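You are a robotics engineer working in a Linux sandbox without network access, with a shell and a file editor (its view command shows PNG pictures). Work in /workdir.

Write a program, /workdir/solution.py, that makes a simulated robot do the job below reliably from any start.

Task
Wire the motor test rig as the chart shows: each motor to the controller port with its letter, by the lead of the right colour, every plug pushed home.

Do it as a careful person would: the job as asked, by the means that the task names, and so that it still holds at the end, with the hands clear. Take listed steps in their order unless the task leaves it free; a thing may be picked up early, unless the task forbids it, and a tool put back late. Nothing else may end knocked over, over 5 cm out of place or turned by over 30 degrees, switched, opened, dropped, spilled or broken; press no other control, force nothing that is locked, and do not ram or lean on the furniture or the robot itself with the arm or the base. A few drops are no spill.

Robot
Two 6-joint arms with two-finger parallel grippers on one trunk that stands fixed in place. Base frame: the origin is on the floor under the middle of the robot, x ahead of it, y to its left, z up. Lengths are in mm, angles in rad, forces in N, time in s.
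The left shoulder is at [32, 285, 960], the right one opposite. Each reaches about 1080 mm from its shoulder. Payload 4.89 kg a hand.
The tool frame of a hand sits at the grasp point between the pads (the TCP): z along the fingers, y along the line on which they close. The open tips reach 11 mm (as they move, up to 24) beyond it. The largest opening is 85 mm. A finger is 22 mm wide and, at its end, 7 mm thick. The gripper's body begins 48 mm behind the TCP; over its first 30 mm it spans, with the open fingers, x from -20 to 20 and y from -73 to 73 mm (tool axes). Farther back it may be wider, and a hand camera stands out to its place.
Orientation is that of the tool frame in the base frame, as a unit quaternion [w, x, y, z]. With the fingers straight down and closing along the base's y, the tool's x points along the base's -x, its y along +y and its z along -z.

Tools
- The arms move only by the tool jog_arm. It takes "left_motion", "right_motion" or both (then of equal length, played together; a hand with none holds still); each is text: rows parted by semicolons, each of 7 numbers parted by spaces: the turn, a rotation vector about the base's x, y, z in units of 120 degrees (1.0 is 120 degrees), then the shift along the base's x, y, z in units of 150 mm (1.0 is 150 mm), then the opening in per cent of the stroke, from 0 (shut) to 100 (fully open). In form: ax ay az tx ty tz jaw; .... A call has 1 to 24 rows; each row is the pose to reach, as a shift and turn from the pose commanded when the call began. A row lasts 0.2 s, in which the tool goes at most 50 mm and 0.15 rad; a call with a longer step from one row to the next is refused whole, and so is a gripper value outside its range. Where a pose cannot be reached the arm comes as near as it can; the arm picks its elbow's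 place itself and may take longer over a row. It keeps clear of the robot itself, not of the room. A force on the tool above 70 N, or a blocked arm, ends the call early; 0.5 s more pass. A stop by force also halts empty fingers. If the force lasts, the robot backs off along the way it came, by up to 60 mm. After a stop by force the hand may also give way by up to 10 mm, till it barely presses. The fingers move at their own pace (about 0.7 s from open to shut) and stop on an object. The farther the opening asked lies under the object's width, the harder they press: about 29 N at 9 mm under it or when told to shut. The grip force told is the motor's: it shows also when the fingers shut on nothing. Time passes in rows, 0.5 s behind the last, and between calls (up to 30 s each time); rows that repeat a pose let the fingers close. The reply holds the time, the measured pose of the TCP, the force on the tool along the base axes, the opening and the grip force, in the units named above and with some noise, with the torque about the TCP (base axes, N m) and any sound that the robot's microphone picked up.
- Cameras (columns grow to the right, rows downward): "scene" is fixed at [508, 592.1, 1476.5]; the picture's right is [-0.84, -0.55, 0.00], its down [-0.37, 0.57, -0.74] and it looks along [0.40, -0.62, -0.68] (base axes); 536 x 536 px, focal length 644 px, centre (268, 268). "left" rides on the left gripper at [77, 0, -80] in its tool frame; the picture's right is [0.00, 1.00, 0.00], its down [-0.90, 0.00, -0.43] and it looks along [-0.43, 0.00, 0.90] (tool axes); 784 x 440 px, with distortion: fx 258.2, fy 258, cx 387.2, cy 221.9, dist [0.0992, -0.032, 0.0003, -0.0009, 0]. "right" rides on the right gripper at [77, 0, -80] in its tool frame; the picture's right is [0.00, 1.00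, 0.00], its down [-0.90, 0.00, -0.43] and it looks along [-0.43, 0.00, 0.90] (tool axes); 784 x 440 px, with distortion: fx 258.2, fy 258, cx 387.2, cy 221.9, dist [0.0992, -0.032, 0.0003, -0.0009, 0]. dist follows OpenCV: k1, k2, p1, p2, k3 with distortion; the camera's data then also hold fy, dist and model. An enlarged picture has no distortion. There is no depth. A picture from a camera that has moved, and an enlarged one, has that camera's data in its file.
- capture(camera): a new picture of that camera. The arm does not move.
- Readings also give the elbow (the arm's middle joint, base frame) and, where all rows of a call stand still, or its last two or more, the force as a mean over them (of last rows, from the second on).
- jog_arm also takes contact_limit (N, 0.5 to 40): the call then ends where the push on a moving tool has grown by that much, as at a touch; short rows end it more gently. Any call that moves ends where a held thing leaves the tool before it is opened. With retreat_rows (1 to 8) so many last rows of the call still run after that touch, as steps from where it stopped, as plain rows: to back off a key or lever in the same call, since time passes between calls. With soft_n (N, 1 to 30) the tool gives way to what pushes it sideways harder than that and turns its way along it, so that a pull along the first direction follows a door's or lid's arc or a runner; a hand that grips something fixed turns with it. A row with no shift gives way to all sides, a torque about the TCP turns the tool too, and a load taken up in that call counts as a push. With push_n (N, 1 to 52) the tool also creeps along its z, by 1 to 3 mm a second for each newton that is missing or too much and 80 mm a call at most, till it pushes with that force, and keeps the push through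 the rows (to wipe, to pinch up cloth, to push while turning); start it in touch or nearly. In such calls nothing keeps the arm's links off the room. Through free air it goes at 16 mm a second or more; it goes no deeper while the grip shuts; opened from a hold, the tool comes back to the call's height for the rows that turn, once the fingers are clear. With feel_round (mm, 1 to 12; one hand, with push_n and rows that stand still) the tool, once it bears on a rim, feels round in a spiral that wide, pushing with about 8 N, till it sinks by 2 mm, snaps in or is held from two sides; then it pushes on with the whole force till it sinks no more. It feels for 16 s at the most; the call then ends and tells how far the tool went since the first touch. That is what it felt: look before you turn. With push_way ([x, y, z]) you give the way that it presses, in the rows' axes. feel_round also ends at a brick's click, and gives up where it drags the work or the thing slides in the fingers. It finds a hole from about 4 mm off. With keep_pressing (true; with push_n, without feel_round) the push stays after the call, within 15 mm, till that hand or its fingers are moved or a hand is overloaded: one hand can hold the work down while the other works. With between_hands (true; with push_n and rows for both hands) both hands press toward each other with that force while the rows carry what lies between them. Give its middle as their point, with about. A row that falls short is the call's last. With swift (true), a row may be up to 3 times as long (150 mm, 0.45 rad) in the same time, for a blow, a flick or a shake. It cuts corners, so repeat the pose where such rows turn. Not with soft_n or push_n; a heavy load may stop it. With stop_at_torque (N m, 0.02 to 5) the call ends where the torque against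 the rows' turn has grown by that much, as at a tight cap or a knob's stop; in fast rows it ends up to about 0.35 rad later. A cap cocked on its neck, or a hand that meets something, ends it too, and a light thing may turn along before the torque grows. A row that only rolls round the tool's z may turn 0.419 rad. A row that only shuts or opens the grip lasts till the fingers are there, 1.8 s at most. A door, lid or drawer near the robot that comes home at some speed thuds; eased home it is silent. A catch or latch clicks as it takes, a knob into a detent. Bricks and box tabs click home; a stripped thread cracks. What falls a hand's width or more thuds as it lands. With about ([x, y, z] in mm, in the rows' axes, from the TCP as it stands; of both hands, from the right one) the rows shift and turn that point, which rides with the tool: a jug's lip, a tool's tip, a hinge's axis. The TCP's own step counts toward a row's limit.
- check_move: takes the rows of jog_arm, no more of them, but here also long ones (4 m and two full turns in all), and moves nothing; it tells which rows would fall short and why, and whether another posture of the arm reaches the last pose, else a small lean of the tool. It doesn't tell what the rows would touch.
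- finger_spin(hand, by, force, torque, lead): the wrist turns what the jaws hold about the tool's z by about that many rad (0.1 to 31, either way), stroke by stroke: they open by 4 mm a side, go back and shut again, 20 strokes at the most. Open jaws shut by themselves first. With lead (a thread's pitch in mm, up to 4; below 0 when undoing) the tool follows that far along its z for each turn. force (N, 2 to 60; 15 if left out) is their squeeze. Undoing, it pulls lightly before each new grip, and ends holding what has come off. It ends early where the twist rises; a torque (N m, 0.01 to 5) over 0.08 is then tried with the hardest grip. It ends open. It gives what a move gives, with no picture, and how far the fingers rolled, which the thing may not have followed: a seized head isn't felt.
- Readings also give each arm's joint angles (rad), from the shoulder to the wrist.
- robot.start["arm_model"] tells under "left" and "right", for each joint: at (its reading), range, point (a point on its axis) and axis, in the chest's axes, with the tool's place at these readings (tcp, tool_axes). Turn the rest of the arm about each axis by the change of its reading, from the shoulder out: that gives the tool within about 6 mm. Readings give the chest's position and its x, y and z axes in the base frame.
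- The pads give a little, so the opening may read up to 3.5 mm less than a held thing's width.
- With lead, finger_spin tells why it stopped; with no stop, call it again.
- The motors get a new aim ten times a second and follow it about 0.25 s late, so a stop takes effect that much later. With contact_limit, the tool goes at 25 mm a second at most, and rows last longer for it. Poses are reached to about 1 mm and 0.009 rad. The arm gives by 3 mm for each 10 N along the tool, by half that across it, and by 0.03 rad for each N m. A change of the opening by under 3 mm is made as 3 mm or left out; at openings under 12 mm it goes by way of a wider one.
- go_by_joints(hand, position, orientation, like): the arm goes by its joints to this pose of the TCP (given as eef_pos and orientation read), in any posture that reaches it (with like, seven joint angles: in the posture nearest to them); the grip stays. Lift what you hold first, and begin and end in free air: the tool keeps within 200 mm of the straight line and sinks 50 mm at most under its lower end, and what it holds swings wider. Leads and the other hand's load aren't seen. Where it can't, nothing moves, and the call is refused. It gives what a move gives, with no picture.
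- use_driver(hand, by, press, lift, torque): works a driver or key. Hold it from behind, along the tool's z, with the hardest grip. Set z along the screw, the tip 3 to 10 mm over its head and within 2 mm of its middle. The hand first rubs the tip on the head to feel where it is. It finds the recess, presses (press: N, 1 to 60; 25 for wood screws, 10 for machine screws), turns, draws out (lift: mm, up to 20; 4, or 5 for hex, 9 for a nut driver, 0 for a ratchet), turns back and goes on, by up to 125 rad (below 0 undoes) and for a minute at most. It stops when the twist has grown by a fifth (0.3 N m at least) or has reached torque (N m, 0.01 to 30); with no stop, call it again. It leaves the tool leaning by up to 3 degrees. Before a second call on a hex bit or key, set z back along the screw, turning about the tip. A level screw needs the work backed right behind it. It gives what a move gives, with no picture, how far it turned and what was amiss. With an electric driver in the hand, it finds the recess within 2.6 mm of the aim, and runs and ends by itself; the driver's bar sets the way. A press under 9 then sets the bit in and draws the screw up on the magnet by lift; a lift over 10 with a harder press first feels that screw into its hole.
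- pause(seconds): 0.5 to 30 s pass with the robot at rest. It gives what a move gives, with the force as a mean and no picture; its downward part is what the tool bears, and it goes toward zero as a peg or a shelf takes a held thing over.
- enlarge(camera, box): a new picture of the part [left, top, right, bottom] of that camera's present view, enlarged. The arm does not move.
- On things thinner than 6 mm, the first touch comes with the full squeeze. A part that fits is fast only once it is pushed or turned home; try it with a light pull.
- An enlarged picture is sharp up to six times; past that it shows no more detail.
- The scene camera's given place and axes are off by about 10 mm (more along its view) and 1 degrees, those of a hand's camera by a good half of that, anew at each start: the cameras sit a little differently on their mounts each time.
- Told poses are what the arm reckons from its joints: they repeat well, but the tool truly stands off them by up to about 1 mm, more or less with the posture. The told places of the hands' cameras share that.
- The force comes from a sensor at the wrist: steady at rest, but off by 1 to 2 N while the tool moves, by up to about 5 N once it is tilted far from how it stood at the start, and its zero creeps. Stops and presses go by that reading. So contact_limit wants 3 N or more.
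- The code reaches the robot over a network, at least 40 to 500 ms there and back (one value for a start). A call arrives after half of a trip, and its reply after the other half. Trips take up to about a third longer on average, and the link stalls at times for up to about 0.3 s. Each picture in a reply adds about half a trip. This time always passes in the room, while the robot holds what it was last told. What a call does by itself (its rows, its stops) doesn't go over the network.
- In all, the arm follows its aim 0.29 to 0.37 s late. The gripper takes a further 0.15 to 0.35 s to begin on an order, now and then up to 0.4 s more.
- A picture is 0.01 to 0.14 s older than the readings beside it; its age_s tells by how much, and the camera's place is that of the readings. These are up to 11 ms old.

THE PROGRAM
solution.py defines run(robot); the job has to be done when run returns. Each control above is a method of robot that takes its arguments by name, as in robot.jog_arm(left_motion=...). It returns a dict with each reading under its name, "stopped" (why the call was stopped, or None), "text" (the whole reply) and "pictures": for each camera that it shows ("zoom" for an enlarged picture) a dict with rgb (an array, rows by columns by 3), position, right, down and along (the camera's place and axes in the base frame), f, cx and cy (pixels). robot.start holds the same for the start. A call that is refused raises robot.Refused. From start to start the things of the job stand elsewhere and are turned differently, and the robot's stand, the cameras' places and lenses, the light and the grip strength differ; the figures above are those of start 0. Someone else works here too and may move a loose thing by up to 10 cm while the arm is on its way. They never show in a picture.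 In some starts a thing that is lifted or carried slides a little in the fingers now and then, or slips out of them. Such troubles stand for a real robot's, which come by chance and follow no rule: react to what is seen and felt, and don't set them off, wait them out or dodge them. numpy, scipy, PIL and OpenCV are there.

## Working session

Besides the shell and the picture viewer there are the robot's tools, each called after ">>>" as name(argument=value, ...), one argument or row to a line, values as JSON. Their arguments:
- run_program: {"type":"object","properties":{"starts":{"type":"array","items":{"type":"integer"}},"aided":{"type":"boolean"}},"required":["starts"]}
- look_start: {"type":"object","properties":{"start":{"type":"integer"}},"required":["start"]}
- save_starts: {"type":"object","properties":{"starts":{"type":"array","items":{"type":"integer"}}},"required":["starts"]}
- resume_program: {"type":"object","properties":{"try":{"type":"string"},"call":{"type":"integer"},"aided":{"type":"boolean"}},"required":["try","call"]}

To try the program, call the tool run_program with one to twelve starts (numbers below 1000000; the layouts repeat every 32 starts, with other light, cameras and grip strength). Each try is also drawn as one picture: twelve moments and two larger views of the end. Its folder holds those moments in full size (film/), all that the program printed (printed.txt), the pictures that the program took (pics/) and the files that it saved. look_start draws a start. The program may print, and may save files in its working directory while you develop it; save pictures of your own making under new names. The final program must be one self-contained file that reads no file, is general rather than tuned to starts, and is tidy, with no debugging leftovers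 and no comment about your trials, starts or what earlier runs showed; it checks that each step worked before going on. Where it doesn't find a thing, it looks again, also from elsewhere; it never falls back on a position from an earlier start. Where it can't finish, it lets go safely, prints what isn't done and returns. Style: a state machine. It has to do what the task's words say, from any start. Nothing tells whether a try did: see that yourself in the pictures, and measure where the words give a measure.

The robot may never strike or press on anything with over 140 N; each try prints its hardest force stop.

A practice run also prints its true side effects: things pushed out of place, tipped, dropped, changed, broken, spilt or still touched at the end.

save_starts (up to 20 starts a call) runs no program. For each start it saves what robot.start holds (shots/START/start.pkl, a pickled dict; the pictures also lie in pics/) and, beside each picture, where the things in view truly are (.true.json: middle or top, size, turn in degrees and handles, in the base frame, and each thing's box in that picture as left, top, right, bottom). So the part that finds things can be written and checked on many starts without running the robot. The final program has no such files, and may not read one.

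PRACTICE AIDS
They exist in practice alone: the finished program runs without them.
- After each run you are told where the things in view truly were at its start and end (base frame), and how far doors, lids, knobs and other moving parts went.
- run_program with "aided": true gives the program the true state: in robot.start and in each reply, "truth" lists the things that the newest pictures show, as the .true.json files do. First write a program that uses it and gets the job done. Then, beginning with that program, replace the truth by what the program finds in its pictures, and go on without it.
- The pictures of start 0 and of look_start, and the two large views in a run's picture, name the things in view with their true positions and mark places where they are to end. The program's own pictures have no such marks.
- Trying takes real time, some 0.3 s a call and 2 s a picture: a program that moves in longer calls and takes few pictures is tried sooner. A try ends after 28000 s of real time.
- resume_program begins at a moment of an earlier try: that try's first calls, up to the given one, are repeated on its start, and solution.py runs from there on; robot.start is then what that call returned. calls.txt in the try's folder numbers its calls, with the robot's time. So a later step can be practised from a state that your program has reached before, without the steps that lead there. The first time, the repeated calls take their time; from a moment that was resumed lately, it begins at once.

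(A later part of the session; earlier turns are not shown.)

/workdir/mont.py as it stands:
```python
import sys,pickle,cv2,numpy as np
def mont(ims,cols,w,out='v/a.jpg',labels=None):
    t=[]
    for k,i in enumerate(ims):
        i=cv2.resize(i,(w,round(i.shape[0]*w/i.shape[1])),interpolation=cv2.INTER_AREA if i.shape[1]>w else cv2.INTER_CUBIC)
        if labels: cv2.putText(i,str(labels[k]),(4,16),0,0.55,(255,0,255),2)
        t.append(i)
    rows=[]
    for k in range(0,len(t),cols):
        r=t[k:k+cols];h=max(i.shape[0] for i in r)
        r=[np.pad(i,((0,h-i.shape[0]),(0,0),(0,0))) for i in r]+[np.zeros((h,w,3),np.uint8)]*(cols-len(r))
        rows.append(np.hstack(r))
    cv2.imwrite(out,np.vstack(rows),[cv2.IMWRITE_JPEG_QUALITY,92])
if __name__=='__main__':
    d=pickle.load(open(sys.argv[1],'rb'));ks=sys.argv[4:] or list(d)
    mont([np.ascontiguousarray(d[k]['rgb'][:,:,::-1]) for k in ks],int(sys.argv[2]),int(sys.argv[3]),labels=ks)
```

>>> run_program(
  starts=[32,33,38,40,46,48,49,50,54,57,61,62],
)

```text
start 32: the program ran to its end; ended at 1054 s after 540 calls; force stops 0; side effects: none; picture: runs/054_start32/film.png
truly, at the start (base frame, mm): red lead middle [849.0, 46.0, 752.0]; red plug middle [941.0, 54.0, 755.0], turned -6.0 degrees; red plug middle [938.0, 20.0, 755.0], turned -6.0 degrees; green lead middle [857.0, -32.0, 752.0]; green plug middle [943.0, -70.0, 755.0], turned -43.0 degrees; green plug middle [924.0, -98.0, 755.0], turned -25.0 degrees; blue lead middle [720.0, -131.0, 752.0]; blue plug middle [813.0, -136.0, 755.0], turned -3.0 degrees; blue plug middle [805.0, -169.0, 755.0], turned -13.0 degrees; yellow lead middle [786.0, -221.0, 752.0]; yellow plug middle [879.0, -209.0, 755.0], turned 1.0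 degrees; yellow plug middle [877.0, -243.0, 755.0], turned -5.0 degrees; white lead middle [731.0, -297.0, 752.0]; white plug middle [822.0, -274.0, 755.0], turned 4.0 degrees; white plug middle [824.0, -307.0, 755.0], turned 2.0 degrees; motor test rig middle [799.0, 178.0, 784.0], turned -82.0 degrees
truly, at the end (base frame, mm): red lead middle [789.0, 174.0, 867.0]; red plug middle [829.0, 187.0, 822.0], turned 97.0 degrees; red plug middle [760.0, 250.0, 798.0], turned -83.0 degrees; green lead middle [782.0, 147.0, 881.0]; green plug middle [844.0, 74.0, 822.0], turned 96.0 degrees; green plug middle [765.0, 215.0, 798.0], turned 97.0 degrees; blue lead middle [773.0, 240.0, 891.0]; blue plug middle [814.0, 300.0, 822.0], turned 98.0 degrees; blue plug middle [769.0, 179.0, 798.0], turned 98.0 degrees; yellow lead middle [818.0, 91.0, 850.0]; yellow plug middle [836.0, 130.0, 822.0], turned 99.0 degrees; yellow plug middle [774.0, 143.0, 798.0], turned -84.0 degrees; white lead middle [772.0, 181.0, 886.0]; white plug middle [821.0, 243.0, 822.0], turned 99.0 degrees; white plug middle [778.0, 108.0, 798.0], turned 99.0 degrees; motor test rig middle [805.0, 184.0, 783.0], turned -83.0 degrees
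SETBACK 42 red shift_rig>release>move the left arm did not get where it should
filled 10 todo [] real 2521

start 33: the program ran to its end; ended at 1194 s after 528 calls; force stops 0; side effects: none; picture: runs/054_start33/film.png
truly, at the start (base frame, mm): red lead middle [800.0, 34.0, 752.0]; red plug middle [890.0, 11.0, 755.0], turned -150.0 degrees; red plug middle [876.0, -20.0, 755.0], turned -37.0 degrees; green lead middle [860.0, -54.0, 752.0]; green plug middle [949.0, -25.0, 755.0], turned -1.0 degrees; green plug middle [954.0, -59.0, 755.0], turned 16.0 degrees; blue lead middle [932.0, -141.0, 752.0]; blue plug middle [1025.0, -142.0, 755.0], turned -11.0 degrees; blue plug middle [1018.0, -176.0, 755.0], turned -8.0 degrees; yellow lead middle [794.0, -205.0, 752.0]; yellow plug middle [887.0, -210.0, 755.0], turned -10.0 degrees; yellow plug middle [879.0, -243.0, 755.0], turned -16.0 degrees; white lead middle [870.0, -270.0, 752.0]; white plug middle [964.0, -270.0, 755.0], turned -17.0 degrees; white plug middle [958.0, -303.0, 755.0], turned -4.0 degrees; motor test rig middle [824.0, 196.0, 784.0], turned -100.0 degrees
truly, at the end (base frame, mm): red lead middle [791.0, 218.0, 882.0]; red plug middle [842.0, 198.0, 822.0], turned 77.0 degrees; red plug middle [796.0, 279.0, 798.0], turned 79.0 degrees; green lead middle [778.0, 165.0, 883.0]; green plug middle [821.0, 86.0, 822.0], turned 78.0 degrees; green plug middle [789.0, 244.0, 798.0], turned 79.0 degrees; blue lead middle [819.0, 256.0, 892.0]; blue plug middle [863.0, 310.0, 822.0], turned 80.0 degrees; blue plug middle [782.0, 209.0, 798.0], turned -101.0 degrees; yellow lead middle [782.0, 136.0, 889.0]; yellow plug middle [832.0, 142.0, 822.0], turned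 79.0 degrees; yellow plug middle [776.0, 174.0, 798.0], turned 81.0 degrees; white lead middle [786.0, 210.0, 883.0]; white plug middle [852.0, 254.0, 822.0], turned 81.0 degrees; white plug middle [770.0, 138.0, 798.0], turned 79.0 degrees; motor test rig middle [818.0, 203.0, 783.0], turned -101.0 degrees
filled 10 todo [] real 2937

start 38: the program ran to its end; ended at 841 s after 440 calls; force stops 0; side effects: none; picture: runs/054_start38/film.png
truly, at the start (base frame, mm): red lead middle [786.0, -94.0, 752.0]; red plug middle [850.0, -26.0, 755.0], turned 44.0 degrees; red plug middle [863.0, -46.0, 755.0], turned 58.0 degrees; green lead middle [874.0, -116.0, 752.0]; green plug middle [963.0, -92.0, 755.0], turned -163.0 degrees; green plug middle [967.0, -125.0, 755.0], turned 6.0 degrees; blue lead middle [734.0, -206.0, 752.0]; blue plug middle [823.0, -205.0, 755.0], turned -99.0 degrees; blue plug middle [827.0, -231.0, 755.0], turned -5.0 degrees; yellow lead middle [859.0, -249.0, 752.0]; yellow plug middle [929.0, -184.0, 755.0], turned 33.0 degrees; yellow plug middle [944.0, -214.0, 755.0], turned 29.0 degrees; white lead middle [725.0, -308.0, 752.0]; white plug middle [817.0, -322.0, 755.0], turned -14.0 degrees; white plug middle [806.0, -355.0, 755.0], turned -12.0 degrees; motor test rig middle [811.0, 162.0, 783.0], turned -98.0 degrees
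truly, at the end (base frame, mm): red lead middle [784.0, 174.0, 881.0]; red plug middle [785.0, 238.0, 798.0], turned -98.0 degrees; red plug middle [835.0, 158.0, 822.0], turned -98.0 degrees; green lead middle [778.0, 124.0, 886.0]; green plug middle [819.0, 45.0, 822.0], turned 80.0 degrees; green plug middle [780.0, 202.0, 798.0], turned 81.0 degrees; blue lead middle [813.0, 212.0, 890.0]; blue plug middle [851.0, 271.0, 822.0], turned 82.0 degrees; blue plug middle [775.0, 167.0, 798.0], turned -97.0 degrees; yellow lead middle [776.0, 120.0, 894.0]; yellow plug middle [827.0, 102.0, 822.0], turned 81.0 degrees; yellow plug middle [770.0, 131.0, 798.0], turned 82.0 degrees; white lead middle [780.0, 159.0, 888.0]; white plug middle [843.0, 214.0, 822.0], turned 83.0 degrees; white plug middle [765.0, 95.0, 798.0], turned 83.0 degrees; motor test rig middle [811.0, 162.0, 783.0], turned -98.0 degrees
filled 10 todo [] real 2125

start 40: the program ran to its end; ended at 994 s after 537 calls; force stops 0; side effects: none; picture: runs/054_start40/film.png
truly, at the start (base frame, mm): red lead middle [787.0, 115.0, 752.0]; red plug middle [875.0, 143.0, 755.0], turned 39.0 degrees; red plug middle [879.0, 110.0, 755.0], turned 11.0 degrees; green lead middle [752.0, -4.0, 752.0]; green plug middle [838.0, 32.0, 755.0], turned 5.0 degrees; green plug middle [845.0, -2.0, 755.0], turned 18.0 degrees; blue lead middle [850.0, -64.0, 752.0]; blue plug middle [942.0, -77.0, 755.0], turned -18.0 degrees; blue plug middle [931.0, -109.0, 755.0], turned -15.0 degrees; yellow lead middle [787.0, -125.0, 752.0]; yellow plug middle [876.0, -154.0, 755.0], turned -25.0 degrees; yellow plug middle [860.0, -184.0, 755.0], turned -30.0 degrees; white lead middle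 [820.0, -222.0, 752.0]; white plug middle [913.0, -219.0, 755.0], turned -15.0 degrees; white plug middle [908.0, -252.0, 755.0], turned -2.0 degrees; motor test rig middle [715.0, 235.0, 784.0], turned -80.0 degrees
truly, at the end (base frame, mm): red lead middle [695.0, 265.0, 878.0]; red plug middle [744.0, 269.0, 822.0], turned 98.0 degrees; red plug middle [672.0, 329.0, 798.0], turned 101.0 degrees; green lead middle [697.0, 211.0, 882.0]; green plug middle [679.0, 294.0, 798.0], turned -80.0 degrees; green plug middle [764.0, 157.0, 822.0], turned -82.0 degrees; blue lead middle [705.0, 314.0, 892.0]; blue plug middle [724.0, 382.0, 822.0], turned 101.0 degrees; blue plug middle [685.0, 259.0, 798.0], turned -78.0 degrees; yellow lead middle [713.0, 183.0, 883.0]; yellow plug middle [754.0, 213.0, 822.0], turned 100.0 degrees; yellow plug middle [691.0, 223.0, 798.0], turned 101.0 degrees; white lead middle [688.0, 257.0, 884.0]; white plug middle [734.0, 325.0, 823.0], turned 102.0 degrees; white plug middle [698.0, 188.0, 798.0], turned 101.0 degrees; motor test rig middle [720.0, 265.0, 783.0], turned -80.0 degrees
truly, parts that move: laptop lid turns from 0 (shut) to 115 (open) degrees: -0 at the start, -0 to -0 on the way, -0 at the end
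filled 10 todo [] real 2441

start 46: the program ran to its end; ended at 960 s after 528 calls; force stops 0; side effects: none; picture: runs/054_start46/film.png
truly, at the start (base frame, mm): red lead middle [793.0, 83.0, 752.0]; red plug middle [879.0, 49.0, 755.0], turned -57.0 degrees; red plug middle [861.0, 20.0, 755.0], turned -32.0 degrees; green lead middle [840.0, -70.0, 752.0]; green plug middle [927.0, -40.0, 755.0], turned 11.0 degrees; green plug middle [934.0, -73.0, 755.0], turned 13.0 degrees; blue lead middle [726.0, -126.0, 752.0]; blue plug middle [816.0, -101.0, 755.0], turned 26.0 degrees; blue plug middle [819.0, -135.0, 755.0], turned -4.0 degrees; yellow lead middle [838.0, -158.0, 752.0]; yellow plug middle [934.0, -156.0, 755.0], turned -18.0 degrees; yellow plug middle [918.0, -186.0, 755.0], turned -45.0 degrees; white lead middle [680.0, -283.0, 752.0]; white plug middle [750.0, -220.0, 755.0], turned 24.0 degrees; white plug middle [768.0, -250.0, 755.0], turned 37.0 degrees; motor test rig middle [763.0, 243.0, 784.0], turned -78.0 degrees
truly, at the end (base frame, mm): red lead middle [741.0, 257.0, 883.0]; red plug middle [798.0, 256.0, 822.0], turned 100.0 degrees; red plug middle [724.0, 314.0, 798.0], turned 103.0 degrees; green lead middle [755.0, 202.0, 885.0]; green plug middle [821.0, 145.0, 822.0], turned 100.0 degrees; green plug middle [731.0, 278.0, 799.0], turned 101.0 degrees; blue lead middle [726.0, 310.0, 883.0]; blue plug middle [773.0, 368.0, 822.0], turned 102.0 degrees; blue plug middle [738.0, 244.0, 798.0], turned 103.0 degrees; yellow lead middle [792.0, 159.0, 854.0]; yellow plug middle [747.0, 208.0, 798.0], turned 101.0 degrees; yellow plug middle [809.0, 201.0, 822.0], turned -76.0 degrees; white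 lead middle [743.0, 243.0, 883.0]; white plug middle [754.0, 173.0, 798.0], turned -79.0 degrees; white plug middle [785.0, 312.0, 822.0], turned -78.0 degrees; motor test rig middle [774.0, 251.0, 783.0], turned -78.0 degrees
filled 10 todo [] real 2362

start 48: the program ran to its end; ended at 994 s after 535 calls; force stops 0; side effects: none; picture: runs/054_start48/film.png
truly, at the start (base frame, mm): red lead middle [636.0, -39.0, 752.0]; red plug middle [721.0, -3.0, 755.0], turned 10.0 degrees; red plug middle [729.0, -36.0, 755.0], turned -19.0 degrees; green lead middle [752.0, -41.0, 752.0]; green plug middle [835.0, 3.0, 755.0], turned 6.0 degrees; green plug middle [828.0, -31.0, 755.0], turned -45.0 degrees; blue lead middle [767.0, -108.0, 752.0]; blue plug middle [854.0, -73.0, 755.0], turned 7.0 degrees; blue plug middle [860.0, -107.0, 755.0], turned 18.0 degrees; yellow lead middle [854.0, -206.0, 752.0]; yellow plug middle [937.0, -163.0, 755.0], turned 21.0 degrees; yellow plug middle [947.0, -196.0, 755.0], turned 15.0 degrees; white lead middle [750.0, -295.0, 752.0]; white plug middle [838.0, -264.0, 755.0], turned 3.0 degrees; white plug middle [843.0, -297.0, 755.0], turned 16.0 degrees; motor test rig middle [737.0, 234.0, 783.0], turned -90.0 degrees
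truly, at the end (base frame, mm): red lead middle [706.0, 256.0, 887.0]; red plug middle [762.0, 233.0, 822.0], turned 89.0 degrees; red plug middle [702.0, 305.0, 798.0], turned 90.0 degrees; green lead middle [730.0, -23.0, 766.0]; green plug middle [661.0, 4.0, 758.0], turned 163.0 degrees; green plug middle [694.0, -133.0, 770.0], turned 16.0 degrees; blue lead middle [704.0, 300.0, 884.0]; blue plug middle [762.0, 347.0, 822.0], turned 90.0 degrees; blue plug middle [701.0, 234.0, 798.0], turned 90.0 degrees; yellow lead middle [711.0, 165.0, 890.0]; yellow plug middle [702.0, 197.0, 798.0], turned -90.0 degrees; yellow plug middle [762.0, 176.0, 822.0], turned -90.0 degrees; white lead middle [702.0, 235.0, 881.0]; white plug middle [701.0, 162.0, 798.0], turned -89.0 degrees; white plug middle [762.0, 290.0, 822.0], turned -90.0 degrees; motor test rig middle [737.0, 233.0, 783.0], turned -90.0 degrees
SETBACK 34 green pick_cord>grip_cord the fingers missed the green cord
SETBACK 75 green pick_cord>grip_cord the fingers missed the green cord
SETBACK 139 green let_hang>together>go something slipped in the left fingers
SETBACK 166 green let_hang>together>freest there is no free way
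SETBACK 169 green let_hang>together>freest there is no free way
SETBACK 172 green let_hang>together>freest there is no free way
SETBACK 177 green recover>put_away>withdraw there is no free way
filled 8 todo [] real 2479

start 49: the program ran to its end; ended at 850 s after 463 calls; force stops 0; side effects: none; picture: runs/054_start49/film.png
truly, at the start (base frame, mm): red lead middle [613.0, -54.0, 752.0]; red plug middle [692.0, -5.0, 755.0], turned 17.0 degrees; red plug middle [705.0, -37.0, 755.0], turned 5.0 degrees; green lead middle [776.0, -63.0, 752.0]; green plug middle [868.0, -47.0, 755.0], turned -7.0 degrees; green plug middle [867.0, -81.0, 755.0], turned 6.0 degrees; blue lead middle [839.0, -216.0, 752.0]; blue plug middle [909.0, -155.0, 755.0], turned 27.0 degrees; blue plug middle [926.0, -184.0, 755.0], turned 36.0 degrees; yellow lead middle [656.0, -244.0, 752.0]; yellow plug middle [737.0, -198.0, 755.0], turned 18.0 degrees; yellow plug middle [748.0, -230.0, 755.0], turned 14.0 degrees; white lead middle [746.0, -272.0, 753.0]; white plug middle [842.0, -268.0, 755.0], turned 155.0 degrees; white plug middle [829.0, -300.0, 755.0], turned -42.0 degrees; motor test rig middle [719.0, 218.0, 783.0], turned -106.0 degrees
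truly, at the end (base frame, mm): red lead middle [688.0, 241.0, 879.0]; red plug middle [706.0, 297.0, 798.0], turned -106.0 degrees; red plug middle [743.0, 211.0, 822.0], turned -108.0 degrees; green lead middle [680.0, 186.0, 884.0]; green plug middle [711.0, 102.0, 822.0], turned 72.0 degrees; green plug middle [696.0, 262.0, 798.0], turned 73.0 degrees; blue lead middle [700.0, 286.0, 884.0]; blue plug middle [685.0, 228.0, 798.0], turned -107.0 degrees; blue plug middle [776.0, 320.0, 822.0], turned -106.0 degrees; yellow lead middle [682.0, 172.0, 896.0]; yellow plug middle [676.0, 194.0, 798.0], turned -106.0 degrees; yellow plug middle [727.0, 156.0, 822.0], turned -106.0 degrees; white lead middle [695.0, 229.0, 873.0]; white plug middle [760.0, 266.0, 822.0], turned 74.0 degrees; white plug middle [665.0, 159.0, 798.0], turned 72.0 degrees; motor test rig middle [720.0, 218.0, 783.0], turned -107.0 degrees
filled 10 todo [] real 2442

start 50: the program ran to its end; ended at 941 s after 467 calls; force stops 0; side effects: none; picture: runs/054_start50/film.png
truly, at the start (base frame, mm): red lead middle [712.0, 39.0, 752.0]; red plug middle [794.0, 82.0, 755.0], turned 16.0 degrees; red plug middle [804.0, 50.0, 755.0], turned 0.0 degrees; green lead middle [877.0, -35.0, 752.0]; green plug middle [966.0, -7.0, 755.0], turned 0.0 degrees; green plug middle [970.0, -40.0, 755.0], turned 13.0 degrees; blue lead middle [920.0, -142.0, 752.0]; blue plug middle [995.0, -112.0, 755.0], turned 65.0 degrees; blue plug middle [1015.0, -140.0, 755.0], turned 29.0 degrees; yellow lead middle [771.0, -168.0, 752.0]; yellow plug middle [864.0, -165.0, 755.0], turned 13.0 degrees; yellow plug middle [859.0, -198.0, 755.0], turned -9.0 degrees; white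 lead middle [840.0, -223.0, 752.0]; white plug middle [934.0, -220.0, 755.0], turned -11.0 degrees; white plug middle [928.0, -253.0, 755.0], turned -9.0 degrees; motor test rig middle [826.0, 279.0, 783.0], turned -100.0 degrees
truly, at the end (base frame, mm): red lead middle [799.0, 298.0, 883.0]; red plug middle [850.0, 275.0, 822.0], turned 79.0 degrees; red plug middle [803.0, 355.0, 798.0], turned 81.0 degrees; green lead middle [788.0, 220.0, 860.0]; green plug middle [831.0, 162.0, 822.0], turned 78.0 degrees; green plug middle [797.0, 320.0, 798.0], turned 81.0 degrees; blue lead middle [834.0, 323.0, 877.0]; blue plug middle [869.0, 387.0, 822.0], turned 81.0 degrees; blue plug middle [791.0, 285.0, 798.0], turned -99.0 degrees; yellow lead middle [788.0, 214.0, 889.0]; yellow plug middle [784.0, 249.0, 798.0], turned -100.0 degrees; yellow plug middle [841.0, 218.0, 822.0], turned -100.0 degrees; white lead middle [787.0, 289.0, 878.0]; white plug middle [859.0, 331.0, 822.0], turned 82.0 degrees; white plug middle [778.0, 214.0, 798.0], turned 81.0 degrees; motor test rig middle [826.0, 279.0, 783.0], turned -100.0 degrees
filled 10 todo [] real 2685

start 54: the program ran to its end; ended at 1118 s after 473 calls; force stops 0; side effects: none; picture: runs/054_start54/film.png
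truly, at the start (base frame, mm): red lead middle [761.0, 46.0, 752.0]; red plug middle [833.0, 105.0, 755.0], turned 30.0 degrees; red plug middle [849.0, 75.0, 755.0], turned 43.0 degrees; green lead middle [867.0, -11.0, 752.0]; green plug middle [937.0, 51.0, 755.0], turned 23.0 degrees; green plug middle [955.0, 22.0, 755.0], turned 43.0 degrees; blue lead middle [885.0, -80.0, 753.0]; blue plug middle [965.0, -69.0, 755.0], turned 140.0 degrees; blue plug middle [977.0, -101.0, 755.0], turned 9.0 degrees; yellow lead middle [802.0, -108.0, 752.0]; yellow plug middle [895.0, -97.0, 755.0], turned 35.0 degrees; yellow plug middle [892.0, -131.0, 755.0], turned -2.0 degrees; white lead middle [814.0, -200.0, 752.0]; white plug middle [903.0, -171.0, 755.0], turned 1.0 degrees; white plug middle [907.0, -205.0, 755.0], turned 14.0 degrees; motor test rig middle [807.0, 320.0, 783.0], turned -89.0 degrees
truly, at the end (base frame, mm): red lead middle [770.0, 333.0, 881.0]; red plug middle [769.0, 390.0, 798.0], turned -89.0 degrees; red plug middle [831.0, 320.0, 822.0], turned -89.0 degrees; green lead middle [793.0, 264.0, 856.0]; green plug middle [770.0, 355.0, 798.0], turned -87.0 degrees; green plug middle [834.0, 206.0, 822.0], turned -91.0 degrees; blue lead middle [774.0, 371.0, 877.0]; blue plug middle [771.0, 319.0, 798.0], turned -88.0 degrees; blue plug middle [828.0, 434.0, 822.0], turned -88.0 degrees; yellow lead middle [785.0, 244.0, 887.0]; yellow plug middle [832.0, 263.0, 822.0], turned 90.0 degrees; yellow plug middle [772.0, 282.0, 798.0], turned 92.0 degrees; white lead middle [779.0, 309.0, 888.0]; white plug middle [772.0, 247.0, 798.0], turned -88.0 degrees; white plug middle [829.0, 377.0, 822.0], turned -88.0 degrees; motor test rig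 middle [807.0, 320.0, 783.0], turned -89.0 degrees
SETBACK 72 green pinch_second>take_hanging>grasp_plug the fingers did not close squarely on the green plug
filled 10 todo [] real 2608

start 57: the program ran to its end; ended at 990 s after 487 calls; force stops 0; side effects: none; picture: runs/054_start57/film.png
truly, at the start (base frame, mm): red lead middle [854.0, 98.0, 752.0]; red plug middle [947.0, 99.0, 755.0], turned -8.0 degrees; red plug middle [941.0, 66.0, 755.0], turned 5.0 degrees; green lead middle [729.0, -33.0, 752.0]; green plug middle [796.0, 32.0, 755.0], turned 24.0 degrees; green plug middle [815.0, 3.0, 755.0], turned 41.0 degrees; blue lead middle [797.0, -78.0, 752.0]; blue plug middle [876.0, -34.0, 755.0], turned 30.0 degrees; blue plug middle [890.0, -65.0, 755.0], turned 19.0 degrees; yellow lead middle [726.0, -129.0, 754.0]; yellow plug middle [816.0, -103.0, 755.0], turned -46.0 degrees; yellow plug middle [816.0, -120.0, 755.0], turned -164.0 degrees; white lead middle [782.0, -170.0, 752.0]; white plug middle [875.0, -164.0, 755.0], turned -136.0 degrees; white plug middle [873.0, -197.0, 755.0], turned -5.0 degrees; motor test rig middle [823.0, 315.0, 783.0], turned -88.0 degrees
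truly, at the end (base frame, mm): red lead middle [806.0, 308.0, 869.0]; red plug middle [847.0, 316.0, 822.0], turned 92.0 degrees; red plug middle [785.0, 385.0, 798.0], turned -88.0 degrees; green lead middle [797.0, 280.0, 878.0]; green plug middle [851.0, 202.0, 822.0], turned 91.0 degrees; green plug middle [786.0, 350.0, 798.0], turned 92.0 degrees; blue lead middle [800.0, 375.0, 891.0]; blue plug middle [843.0, 430.0, 822.0], turned 92.0 degrees; blue plug middle [787.0, 314.0, 798.0], turned 92.0 degrees; yellow lead middle [795.0, 244.0, 879.0]; yellow plug middle [788.0, 278.0, 798.0], turned -88.0 degrees; yellow plug middle [849.0, 259.0, 822.0], turned -88.0 degrees; white lead middle [787.0, 317.0, 882.0]; white plug middle [845.0, 373.0, 822.0], turned 94.0 degrees; white plug middle [790.0, 242.0, 798.0], turned 92.0 degrees; motor test rig middle [823.0, 315.0, 783.0], turned -88.0 degrees
filled 10 todo [] real 2793

start 61: the program ran to its end; ended at 1087 s after 587 calls; force stops 0; side effects: none; picture: runs/054_start61/film.png
truly, at the start (base frame, mm): red lead middle [870.0, -22.0, 752.0]; red plug middle [963.0, -21.0, 755.0], turned -8.0 degrees; red plug middle [958.0, -55.0, 755.0], turned 5.0 degrees; green lead middle [845.0, -88.0, 752.0]; green plug middle [939.0, -95.0, 755.0], turned -22.0 degrees; green plug middle [930.0, -128.0, 755.0], turned -9.0 degrees; blue lead middle [804.0, -161.0, 752.0]; blue plug middle [890.0, -196.0, 755.0], turned -33.0 degrees; blue plug middle [872.0, -225.0, 755.0], turned -30.0 degrees; yellow lead middle [854.0, -260.0, 752.0]; yellow plug middle [947.0, -254.0, 755.0], turned -3.0 degrees; yellow plug middle [943.0, -288.0, 755.0], turned -9.0 degrees; white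 lead middle [766.0, -328.0, 752.0]; white plug middle [860.0, -324.0, 755.0], turned -14.0 degrees; white plug middle [855.0, -358.0, 755.0], turned -1.0 degrees; motor test rig middle [851.0, 177.0, 783.0], turned -89.0 degrees
truly, at the end (base frame, mm): red lead middle [835.0, 288.0, 870.0]; red plug middle [873.0, 296.0, 822.0], turned 90.0 degrees; red plug middle [812.0, 367.0, 798.0], turned -90.0 degrees; green lead middle [825.0, 263.0, 883.0]; green plug middle [874.0, 182.0, 822.0], turned 89.0 degrees; green plug middle [813.0, 331.0, 798.0], turned 89.0 degrees; blue lead middle [824.0, 355.0, 890.0]; blue plug middle [872.0, 410.0, 822.0], turned 91.0 degrees; blue plug middle [813.0, 295.0, 798.0], turned 92.0 degrees; yellow lead middle [822.0, 247.0, 894.0]; yellow plug middle [873.0, 239.0, 822.0], turned 89.0 degrees; yellow plug middle [813.0, 259.0, 798.0], turned 91.0 degrees; white lead middle [816.0, 298.0, 884.0]; white plug middle [872.0, 353.0, 822.0], turned 91.0 degrees; white plug middle [813.0, 223.0, 798.0], turned 91.0 degrees; motor test rig middle [849.0, 296.0, 783.0], turned -90.0 degrees
filled 10 todo [] real 2619

start 62: the program ran to its end; ended at 891 s after 456 calls; force stops 0; side effects: none; picture: runs/054_start62/film.png
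truly, at the start (base frame, mm): red lead middle [824.0, 6.0, 752.0]; red plug middle [914.0, -19.0, 755.0], turned -29.0 degrees; red plug middle [899.0, -49.0, 755.0], turned -51.0 degrees; green lead middle [902.0, -69.0, 752.0]; green plug middle [981.0, -17.0, 755.0], turned 20.0 degrees; green plug middle [981.0, -51.0, 755.0], turned -22.0 degrees; blue lead middle [935.0, -168.0, 752.0]; blue plug middle [1018.0, -141.0, 755.0], turned 25.0 degrees; blue plug middle [1030.0, -173.0, 755.0], turned 16.0 degrees; yellow lead middle [861.0, -205.0, 752.0]; yellow plug middle [954.0, -201.0, 755.0], turned -2.0 degrees; yellow plug middle [949.0, -235.0, 755.0], turned -6.0 degrees; white lead middle [996.0, -314.0, 753.0]; white plug middle [1073.0, -261.0, 755.0], turned 13.0 degrees; white plug middle [1087.0, -292.0, 755.0], turned -156.0 degrees
truly, at the end (base frame, mm): red lead middle [827.0, 211.0, 884.0]; red plug middle [880.0, 190.0, 822.0], turned 83.0 degrees; red plug middle [827.0, 267.0, 798.0], turned 85.0 degrees; green lead middle [814.0, 157.0, 845.0]; green plug middle [869.0, 76.0, 822.0], turned 83.0 degrees; green plug middle [824.0, 231.0, 798.0], turned 84.0 degrees; blue lead middle [850.0, 240.0, 885.0]; blue plug middle [891.0, 303.0, 822.0], turned 84.0 degrees; blue plug middle [820.0, 195.0, 798.0], turned -95.0 degrees; yellow lead middle [849.0, 98.0, 848.0]; yellow plug middle [874.0, 133.0, 822.0], turned 86.0 degrees; yellow plug middle [816.0, 159.0, 798.0], turned -97.0 degrees; white lead middle [821.0, 194.0, 881.0]; white plug middle [813.0, 124.0, 798.0], turned -95.0 degrees; white plug middle [885.0, 246.0, 822.0], turned -95.0 degrees; motor test rig middle [856.0, 192.0, 783.0], turned -95.0 degrees
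truly, parts that move: laptop lid turns from 0 (shut) to 115 (open) degrees: -0 at the start, -0 to -0 on the way, -0 at the end
filled 10 todo [] real 2319
```

```bash
cd /workdir && grep -v "pushed\|plug fit\|close fit\|^gap\|^plug p\|^slide" runs/054_start61/log.txt | cut -c1-200 | head -120; ls runs/054_start61 | grep -v "^v\|state" | head -30
```

```text
-- find_rig None call 0 pic 1 t 0.0
-- measure_rig None call 2 pic 2 t 2.4
-- study_chart None call 18 pic 9 t 32.4
-- clear_rig None call 20 pic 10 t 36.0
pinned [(np.float64(24.7), 'white')]
-- shift_rig white call 24 pic 12 t 41.5
carry None
carry None
carry None
carry None
carry (True, 19)
carry (True, -10)
carry None
carry (True, -17)
carry (True, 15)
carry (True, 37)
carry (True, 14)
-- find_rig white call 56 pic 24 t 89.0
-- measure_rig white call 58 pic 25 t 92.9
-- clear_rig white call 74 pic 32 t 123.5
pinned [(np.float64(34.3), 'white')]
-- shift_rig white call 78 pic 34 t 130.0
carry (False, 69)
carry None
carry None
carry None
carry (True, 57)
carry (True, 22)
carry (True, 96)
carry (True, 114)
carry (True, 134)
carry (True, 178)
carry (True, 46)
-- find_rig white call 110 pic 46 t 176.8
-- measure_rig white call 116 pic 49 t 185.5
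-- clear_rig white call 132 pic 56 t 216.4
pinned []
-- choose_lead white call 137 pic 58 t 225.7
lead 270 False []
-- pick_cord green call 141 pic 60 t 232.3
touch 1.2842101653515101 lean 0.0 [  54.42 -553.33    2.  ]
-- lift_lead green call 148 pic 61 t 243.0
-- unhook green call 149 pic 61 t 246.6
  aloft red 200 5 0 0
  aloft blue 200 11 0 0
-- take_first green call 153 pic 63 t 253.4
-- let_hang green call 164 pic 66 t 271.8
-- pinch_second green call 167 pic 66 t 279.3
-- plug_motor green call 179 pic 69 t 303.6
rig [0.31 0.16 0.  ] 0.14667422800001081 [9]
-- take_second green call 197 pic 71 t 341.2
-- plug_port green call 209 pic 74 t 362.4
rig [-1.33 -0.03  0.  ] -0.25623857908574826 [1 2 3 4 5 8 9]
-- choose_lead green call 226 pic 76 t 390.8
lead 168 False []
-- pick_cord yellow call 228 pic 77 t 393.8
touch 1.2842101653515101 lean 0.0 [  47.2  -719.05    2.  ]
-- lift_lead yellow call 235 pic 78 t 404.3
-- unhook yellow call 236 pic 78 t 408.3
  aloft red 232 5 0 0
-- take_first yellow call 240 pic 80 t 415.1
-- let_hang yellow call 251 pic 83 t 434.3
-- pinch_second yellow call 255 pic 83 t 442.8
-- plug_motor yellow call 268 pic 86 t 470.6
rig [1.05 0.2  0.  ] 0.02683642610336024 [4 8]
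-- take_second yellow call 285 pic 88 t 509.1
-- plug_port yellow call 297 pic 91 t 529.9
rig [-0.16 -0.26  0.  ] -0.08106948277977848 [1 3 4 5 7 9]
-- choose_lead yellow call 317 pic 93 t 573.3
lead 254 False []
-- pick_cord red call 319 pic 94 t 576.5
touch 1.1842101653514874 lean 0.0 [  55.98 -480.73    2.  ]
-- lift_lead red call 326 pic 95 t 586.9
-- unhook red call 327 pic 95 t 590.7
-- take_first red call 331 pic 97 t 597.5
-- let_hang red call 343 pic 100 t 617.0
-- pinch_second red call 347 pic 100 t 626.0
swing (30, array([0, 0, 0]))
-- plug_motor red call 369 pic 105 t 667.5
rig [-1.12 -0.2   0.  ] -0.1490757967368304 [2 3 4 7 8]
-- take_second red call 381 pic 107 t 694.0
-- plug_port red call 392 pic 110 t 713.9
rig [-0.91 -0.28  0.  ] 0.06404300786529118 [0 1 2 3 5 7 8]
-- choose_lead red call 406 pic 112 t 738.0
lead 188 False []
-- pick_cord white call 408 pic 113 t 740.4
touch 1.3842101653515329 lean 0.0 [ -22.28 -789.51    2.  ]
-- lift_lead white call 415 pic 114 t 751.1
-- unhook white call 416 pic 114 t 756.4
-- take_first white call 420 pic 116 t 763.2
-- let_hang white call 432 pic 119 t 784.1
-- pinch_second white call 435 pic 119 t 791.6
-- plug_motor white call 450 pic 123 t 825.8
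rig [ 0.83 -0.13  0.  ] 0.007702665149086178 [0 1 2 3 4 6 7]
-- take_second white call 464 pic 125 t 855.1
-- plug_port white call 476 pic 128 t 876.9
rig [-0.59 -0.09  0.  ] 0.0656204699483623 [1 3 4 7]
-- choose_lead white call 491 pic 130 t 901.3
-- return_rig white call 491 pic 130 t 901.3
look over [0 1 2 3 5 6 7 8 9] {np.int64(2), np.int64(5)} [ -1.12 119.33   0.07]
-- choose_lead white call 501 pic 131 t 928.5
lead 270 False []
-- pick_cord blue call 503 pic 132 t 931.2
touch 1.1842101653514874 lean 0.0 [   0.49 -475.89    2.  ]
-- lift_lead blue call 510 pic 133 t 941.9
-- unhook blue call 511 pic 133 t 945.5
-- take_first blue call 511 pic 133 t 945.5
-- let_hang blue call 522 pic 136 t 964.2
-- pinch_second blue call 526 pic 136 t 972.7
-- plug_motor blue call 539 pic 139 t 999.1
rig [ 0.94 -0.16  0.  ] 0.571293311383303 [0 1 2 3 4 5 7]
-- take_second blue call 552 pic 141 t 1027.3
-- plug_port blue call 564 pic 144 t 1048.5
rig [-0.41 -0.01  0.  ] 1.6373968090443964 [0 1 2 3 5 9]
-- choose_lead blue call 580 pic 146 t 1074.5
-- inspect blue call 580 pic 146 t 1074.5
look over [0 1 3 5 6 7 8 9] set() [  1.9  117.84   0.07]
look over [0 2 3 4 5 6 7 8 9] set() [  2.09 117.85   0.07]
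look over [0 1 2 3 4 5 8 9] set() [  0.42 119.91   0.07]
calls.txt
film
film.png
log.txt
moves.txt
peek_226_plug_port.jpg
peek_317_plug_port.jpg
peek_406_plug_port.jpg
peek_491_plug_port.jpg
peek_501_return_rig.jpg
peek_580_plug_port.jpg
pics
printed.txt
solution.py
```

```bash
cd /workdir && sed -n 1,110p runs/054_start48/log.txt | cut -c1-220; ls runs/054_start48 | grep -v "^v\|state" | head -30
```

```text
-- find_rig None call 0 pic 1 t 0.0
-- measure_rig None call 2 pic 2 t 1.9
-- study_chart None call 18 pic 9 t 31.6
-- clear_rig None call 20 pic 10 t 35.1
pinned []
-- choose_lead None call 25 pic 12 t 45.1
lead 273 False []
-- pick_cord green call 27 pic 13 t 48.0
touch 5.219147770279164 lean 0.0 [  84.7  -258.45    2.  ]
SETBACK green ['pick_cord', 'grip_cord'] the fingers missed the green cord
-- recover green call 36 pic 14 t 59.0
-- find_rig green call 43 pic 14 t 69.7
-- measure_rig green call 45 pic 15 t 72.1
-- clear_rig green call 61 pic 22 t 101.8
pinned []
-- choose_lead green call 66 pic 24 t 112.7
lead 250 False ['blue']
-- pick_cord green call 68 pic 25 t 115.9
touch 5.815735653378738 lean 0.0 [  23.05 -323.53    2.  ]
SETBACK green ['pick_cord', 'grip_cord'] the fingers missed the green cord
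-- recover green call 76 pic 26 t 126.6
-- find_rig green call 83 pic 26 t 136.8
-- measure_rig green call 85 pic 27 t 139.1
-- clear_rig green call 101 pic 34 t 168.7
pinned []
-- choose_lead green call 106 pic 36 t 179.8
lead 211 False ['blue']
-- pick_cord green call 108 pic 37 t 183.0
touch 2.7377986405992942 lean 0.0 [  -3.88 -315.28    2.  ]
-- dip_end green call 115 pic 38 t 195.3
-- lift_lead green call 120 pic 38 t 207.4
-- unhook green call 121 pic 38 t 210.2
  aloft red 810 5 0 0
  aloft blue 810 5 0 0
-- take_first green call 125 pic 40 t 217.1
plug fit 1.3977536945492806 (array([0.69, 0.76]), array([ 0.09,  0.08, -0.03, -0.11]))
plug p=[ 0.94 -8.85 22.36] tilt=33.7 nose=[ 0.17  0.53 -0.83] wide_az=-107.2
close fit [0.69 0.74 0.78] [-0.39  0.27  0.27] [0.12 0.26 0.32]
gap 15.3
-- let_hang green call 137 pic 43 t 237.3
SETBACK green ['let_hang', 'together', 'go', '_dplay', '_dplay', 'play', 'check_hold'] something slipped in the left fingers
-- recover green call 140 pic 43 t 242.2
-- lift_lead green call 145 pic 43 t 252.9
-- unhook green call 146 pic 43 t 254.7
  aloft red 786 1 0 0
  aloft blue 786 4 0 0
-- take_first green call 150 pic 45 t 261.5
plug fit 1.2471732254399375 (array([0.82, 0.77]), array([-0.01,  0.24,  0.15, -0.23]))
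plug fit 1.4093382404748342 (array([0.69, 0.75]), array([-0.07,  0.05,  0.07, -0.12]))
plug p=[-11.7  -78.51  11.78] tilt=29.3 nose=[ 0.16  0.46 -0.87] wide_az=-112.3
close fit [0.7  0.71 0.77] [-0.19  0.21  0.43] [-0.65 -0.18 -0.15]
gap 15.3
-- let_hang green call 166 pic 49 t 289.9
SETBACK green ['let_hang', 'together', 'freest'] there is no free way
-- recover green call 167 pic 49 t 289.9
-- let_hang green call 169 pic 49 t 293.1
SETBACK green ['let_hang', 'together', 'freest'] there is no free way
-- recover green call 170 pic 49 t 293.1
-- let_hang green call 172 pic 49 t 296.4
SETBACK green ['let_hang', 'together', 'freest'] there is no free way
-- recover green call 173 pic 49 t 296.4
SETBACK green ['recover', 'put_away', 'withdraw', 'travel', 'freest'] there is no free way
-- recover green call 178 pic 49 t 303.1
-- give_up green call 179 pic 49 t 304.7
lay [   9.83 -467.44  287.13] [ -39.37 -217.23   32.13] 35.513794
-- choose_lead green call 189 pic 49 t 330.3
lead 188 False []
-- pick_cord yellow call 191 pic 50 t 333.4
touch 2.6377986405992715 lean 0.0 [ 158.61 -417.1     2.  ]
-- lift_lead yellow call 198 pic 51 t 343.9
-- unhook yellow call 199 pic 51 t 348.3
  aloft red 237 6 0 1
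  aloft blue 237 4 0 0
-- take_first yellow call 203 pic 53 t 355.1
plug fit 1.4935955417276077 (array([0.73, 0.83]), array([ 0.12,  0.15,  0.03, -0.17]))
plug p=[  0.63 -16.56 -20.66] tilt=10.3 nose=[-0.07 -0.17 -0.98] wide_az=-108.6
close fit [0.77 0.73 0.79] [0.12 0.1  0.19] [-0.51 -1.23 -0.06]
gap 14.7
-- let_hang yellow call 214 pic 56 t 373.5
-- pinch_second yellow call 218 pic 56 t 382.2
plug fit 1.5004489695913454 (array([0.71, 0.82]), array([-0.2 ,  0.21, -0.08, -0.29]))
plug p=[-11.89 -13.61  -2.62] tilt=5.9 nose=[-0.09 -0.05 -0.99] wide_az=-13.7
close fit [0.71 0.79 0.67] [ 0.29  0.2  -0.53] [-0.13 -0.61 -0.04]
gap 14.7
-- plug_motor yellow call 230 pic 59 t 407.2
rig [0.57 0.05 0.  ] -0.08008324788613938 [4 8 9]
slide -0.7320510603303292
pushed 12 {} [-0.06  1.67  5.17] [-4.5  2.7  8.6] []
pushed 22 {} [0.23 1.59 1.19] [-5.3  2.1 17.8] ['heard: snap']
pushed 1 {} [0.23 1.66 1.14] [-2.   2.6  2.2] []
-- take_second yellow call 243 pic 61 t 433.5
plug fit 1.6003434698186731 (array([0.83, 0.85]), array([ 0.17,  0.29,  0.06, -0.33]))
plug p=[ 0.04 -0.17  2.74] tilt=10.2 nose=[-0.01 -0.18 -0.98] wide_az=-11.4
close fit [0.81 0.85 0.87] [-0.14  0.31  0.38] [ 0.23 -0.31  0.78]
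gap 9.9
-- plug_port yellow call 255 pic 64 t 454.6
rig [-0.24  0.27  0.  ] 0.15099909898363048 [1 2 3 4 5 6 7 9]
slide 0.7256191736430934
pushed 12 {} [0.25 0.21 5.66] [ 0.1 -0.6 10.8] []
pushed 22 {} [-0.05  0.25  0.76] [ 0.5 -0.7 12.3] ['heard: snap']
pushed 1 {} [0.12 0.26 0.38] [ 1.2 -1.3  1.7] []
-- choose_lead yellow call 270 pic 66 t 479.9
lead 279 False []
-- pick_cord red call 272 pic 67 t 482.9
touch 2.4377986405993397 lean 0.0 [ -40.   -283.29    2.  ]
-- lift_lead red call 279 pic 68 t 493.5
-- unhook red call 280 pic 68 t 497.8
  aloft blue 206 5 0 0
-- take_first red call 284 pic 70 t 504.6
plug fit 1.544812247614435 (array([0.78, 0.89]), array([-0.11,  0.24,  0.29, -0.12]))
calls.txt
film
film.png
log.txt
moves.txt
peek_036_fail.jpg
peek_076_fail.jpg
peek_118_dip.jpg
peek_120_dip.jpg
peek_140_fail.jpg
peek_167_fail.jpg
peek_170_fail.jpg
peek_173_fail.jpg
peek_178_fail.jpg
peek_270_plug_port.jpg
peek_359_plug_port.jpg
peek_444_plug_port.jpg
peek_528_plug_port.jpg
pics
printed.txt
solution.py
```

```bash
cd /workdir && cat pv.py pk.py lib.py st.py | head -90; python3 pv.py 054_start61 3 620 10 11 12 16 22 32 33 44 130
```

```text
import sys
exec(open('lib.py').read())
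run=sys.argv[1];ns=[int(x) for x in sys.argv[4:]]
A=[load(run,n) for n in ns]
mont([bgr(v) for v in A],int(sys.argv[2]),int(sys.argv[3]),labels=[f'{v.n} {v.tag}' for v in A])
import sys,glob,cv2,os
from mont import mont
fs=sorted(glob.glob(f'/workdir/runs/{sys.argv[1]}/peek_*.jpg'))
if len(sys.argv)>4: fs=fs[int(sys.argv[4]):int(sys.argv[5])]
mont([cv2.imread(f) for f in fs],int(sys.argv[2]),int(sys.argv[3]),labels=[os.path.basename(f)[5:-4] for f in fs])
import glob,pickle,os,time
for _f in sorted(glob.glob('/workdir/src/[a-h]_*.py')):
    if os.path.basename(_f)[1]=='_': exec(compile(open(_f).read(),_f,'exec'))
from mont import mont
np.set_printoptions(precision=2,suppress=True,linewidth=200)
def load(run,n):
    r=pickle.load(open(glob.glob(f'/workdir/runs/{run}')[0]+f'/v{n:03d}.pkl','rb'))
    v=View.__new__(View);v.rgb=cv2.imdecode(r['jpg'],1)[:,:,::-1].astype(np.float32);v.rgb=(v.rgb*(WHITE/r.get('white',WHITE))).astype(np.float32);v.f=r['f'];v.centre=r['centre']
    v.told=Pose(*r['told']);v.pose=Pose(*r['pose']);v.r=r;v.n=n;v.hand=r['hand'];v.tag=r['tag']
    v.tools={h:Pose(*t[:2]) for h,t in r['tools'].items()};v.gaps={h:t[2] for h,t in r['tools'].items()}
    v.clear=np.ones(v.rgb.shape[:2],np.float32);v.hide(placed(v.tools[v.hand],hand_balls(v.gaps[v.hand])[:FINGER_BALLS]))
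    return v
def loadall(run): return [load(run,int(f[-7:-4])) for f in sorted(glob.glob(f'/workdir/runs/{run}/v???.pkl'))]
def bgr(v): return np.ascontiguousarray(np.clip(v.rgb if hasattr(v,'rgb') else v,0,255).astype(np.uint8)[:,:,::-1])
def dots(im,uv,col=(255,0,255),r=2):
    for u in np.reshape(uv,(-1,2)): cv2.circle(im,(int(u[0]*8),int(u[1]*8)),int(r*8),col,-1,cv2.LINE_AA,3)
    return im
def crop(v,plug,w=50,edges=True,extra=None):
    c=v.project(plug.to_world(PLUG_MIDDLE));s=v.scale(plug.p);k=300/(w*s)
    M=np.array([[k,0,150-k*c[0]],[0,k,150-k*c[1]]]);im=cv2.warpAffine(bgr(v),M,(300,300),flags=cv2.INTER_CUBIC)
    if edges: dots(im,visible_edges(v,plug)[1]*k+M[:,2],r=.9)
    if extra is not None: dots(im,v.project(extra)*k+M[:,2],(0,255,255),r=1.2)
    return im
exec(open('/workdir/src/dev.py').read().split('# ---- hooks')[0])
exec(open('lib.py').read())
import zlib,io
class _U(pickle.Unpickler):
    def persistent_load(self, k): return None if k == 'robot' else globals()[k[1:]]
def state(f): return _U(io.BytesIO(zlib.decompress(open(glob.glob(f)[0],'rb').read()))).load()[0]

def cases(kind):
    import re
    out=[]
    for f in sorted(glob.glob('runs/*/log.txt')):
        run=f.split('/')[1]
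        if run<'024': continue
        for l in open(f):
            w=l.split()
            if re.match('-- '+kind,l): out.append((run,int(w[4]),int(w[6]),w[2]))
    return out
```

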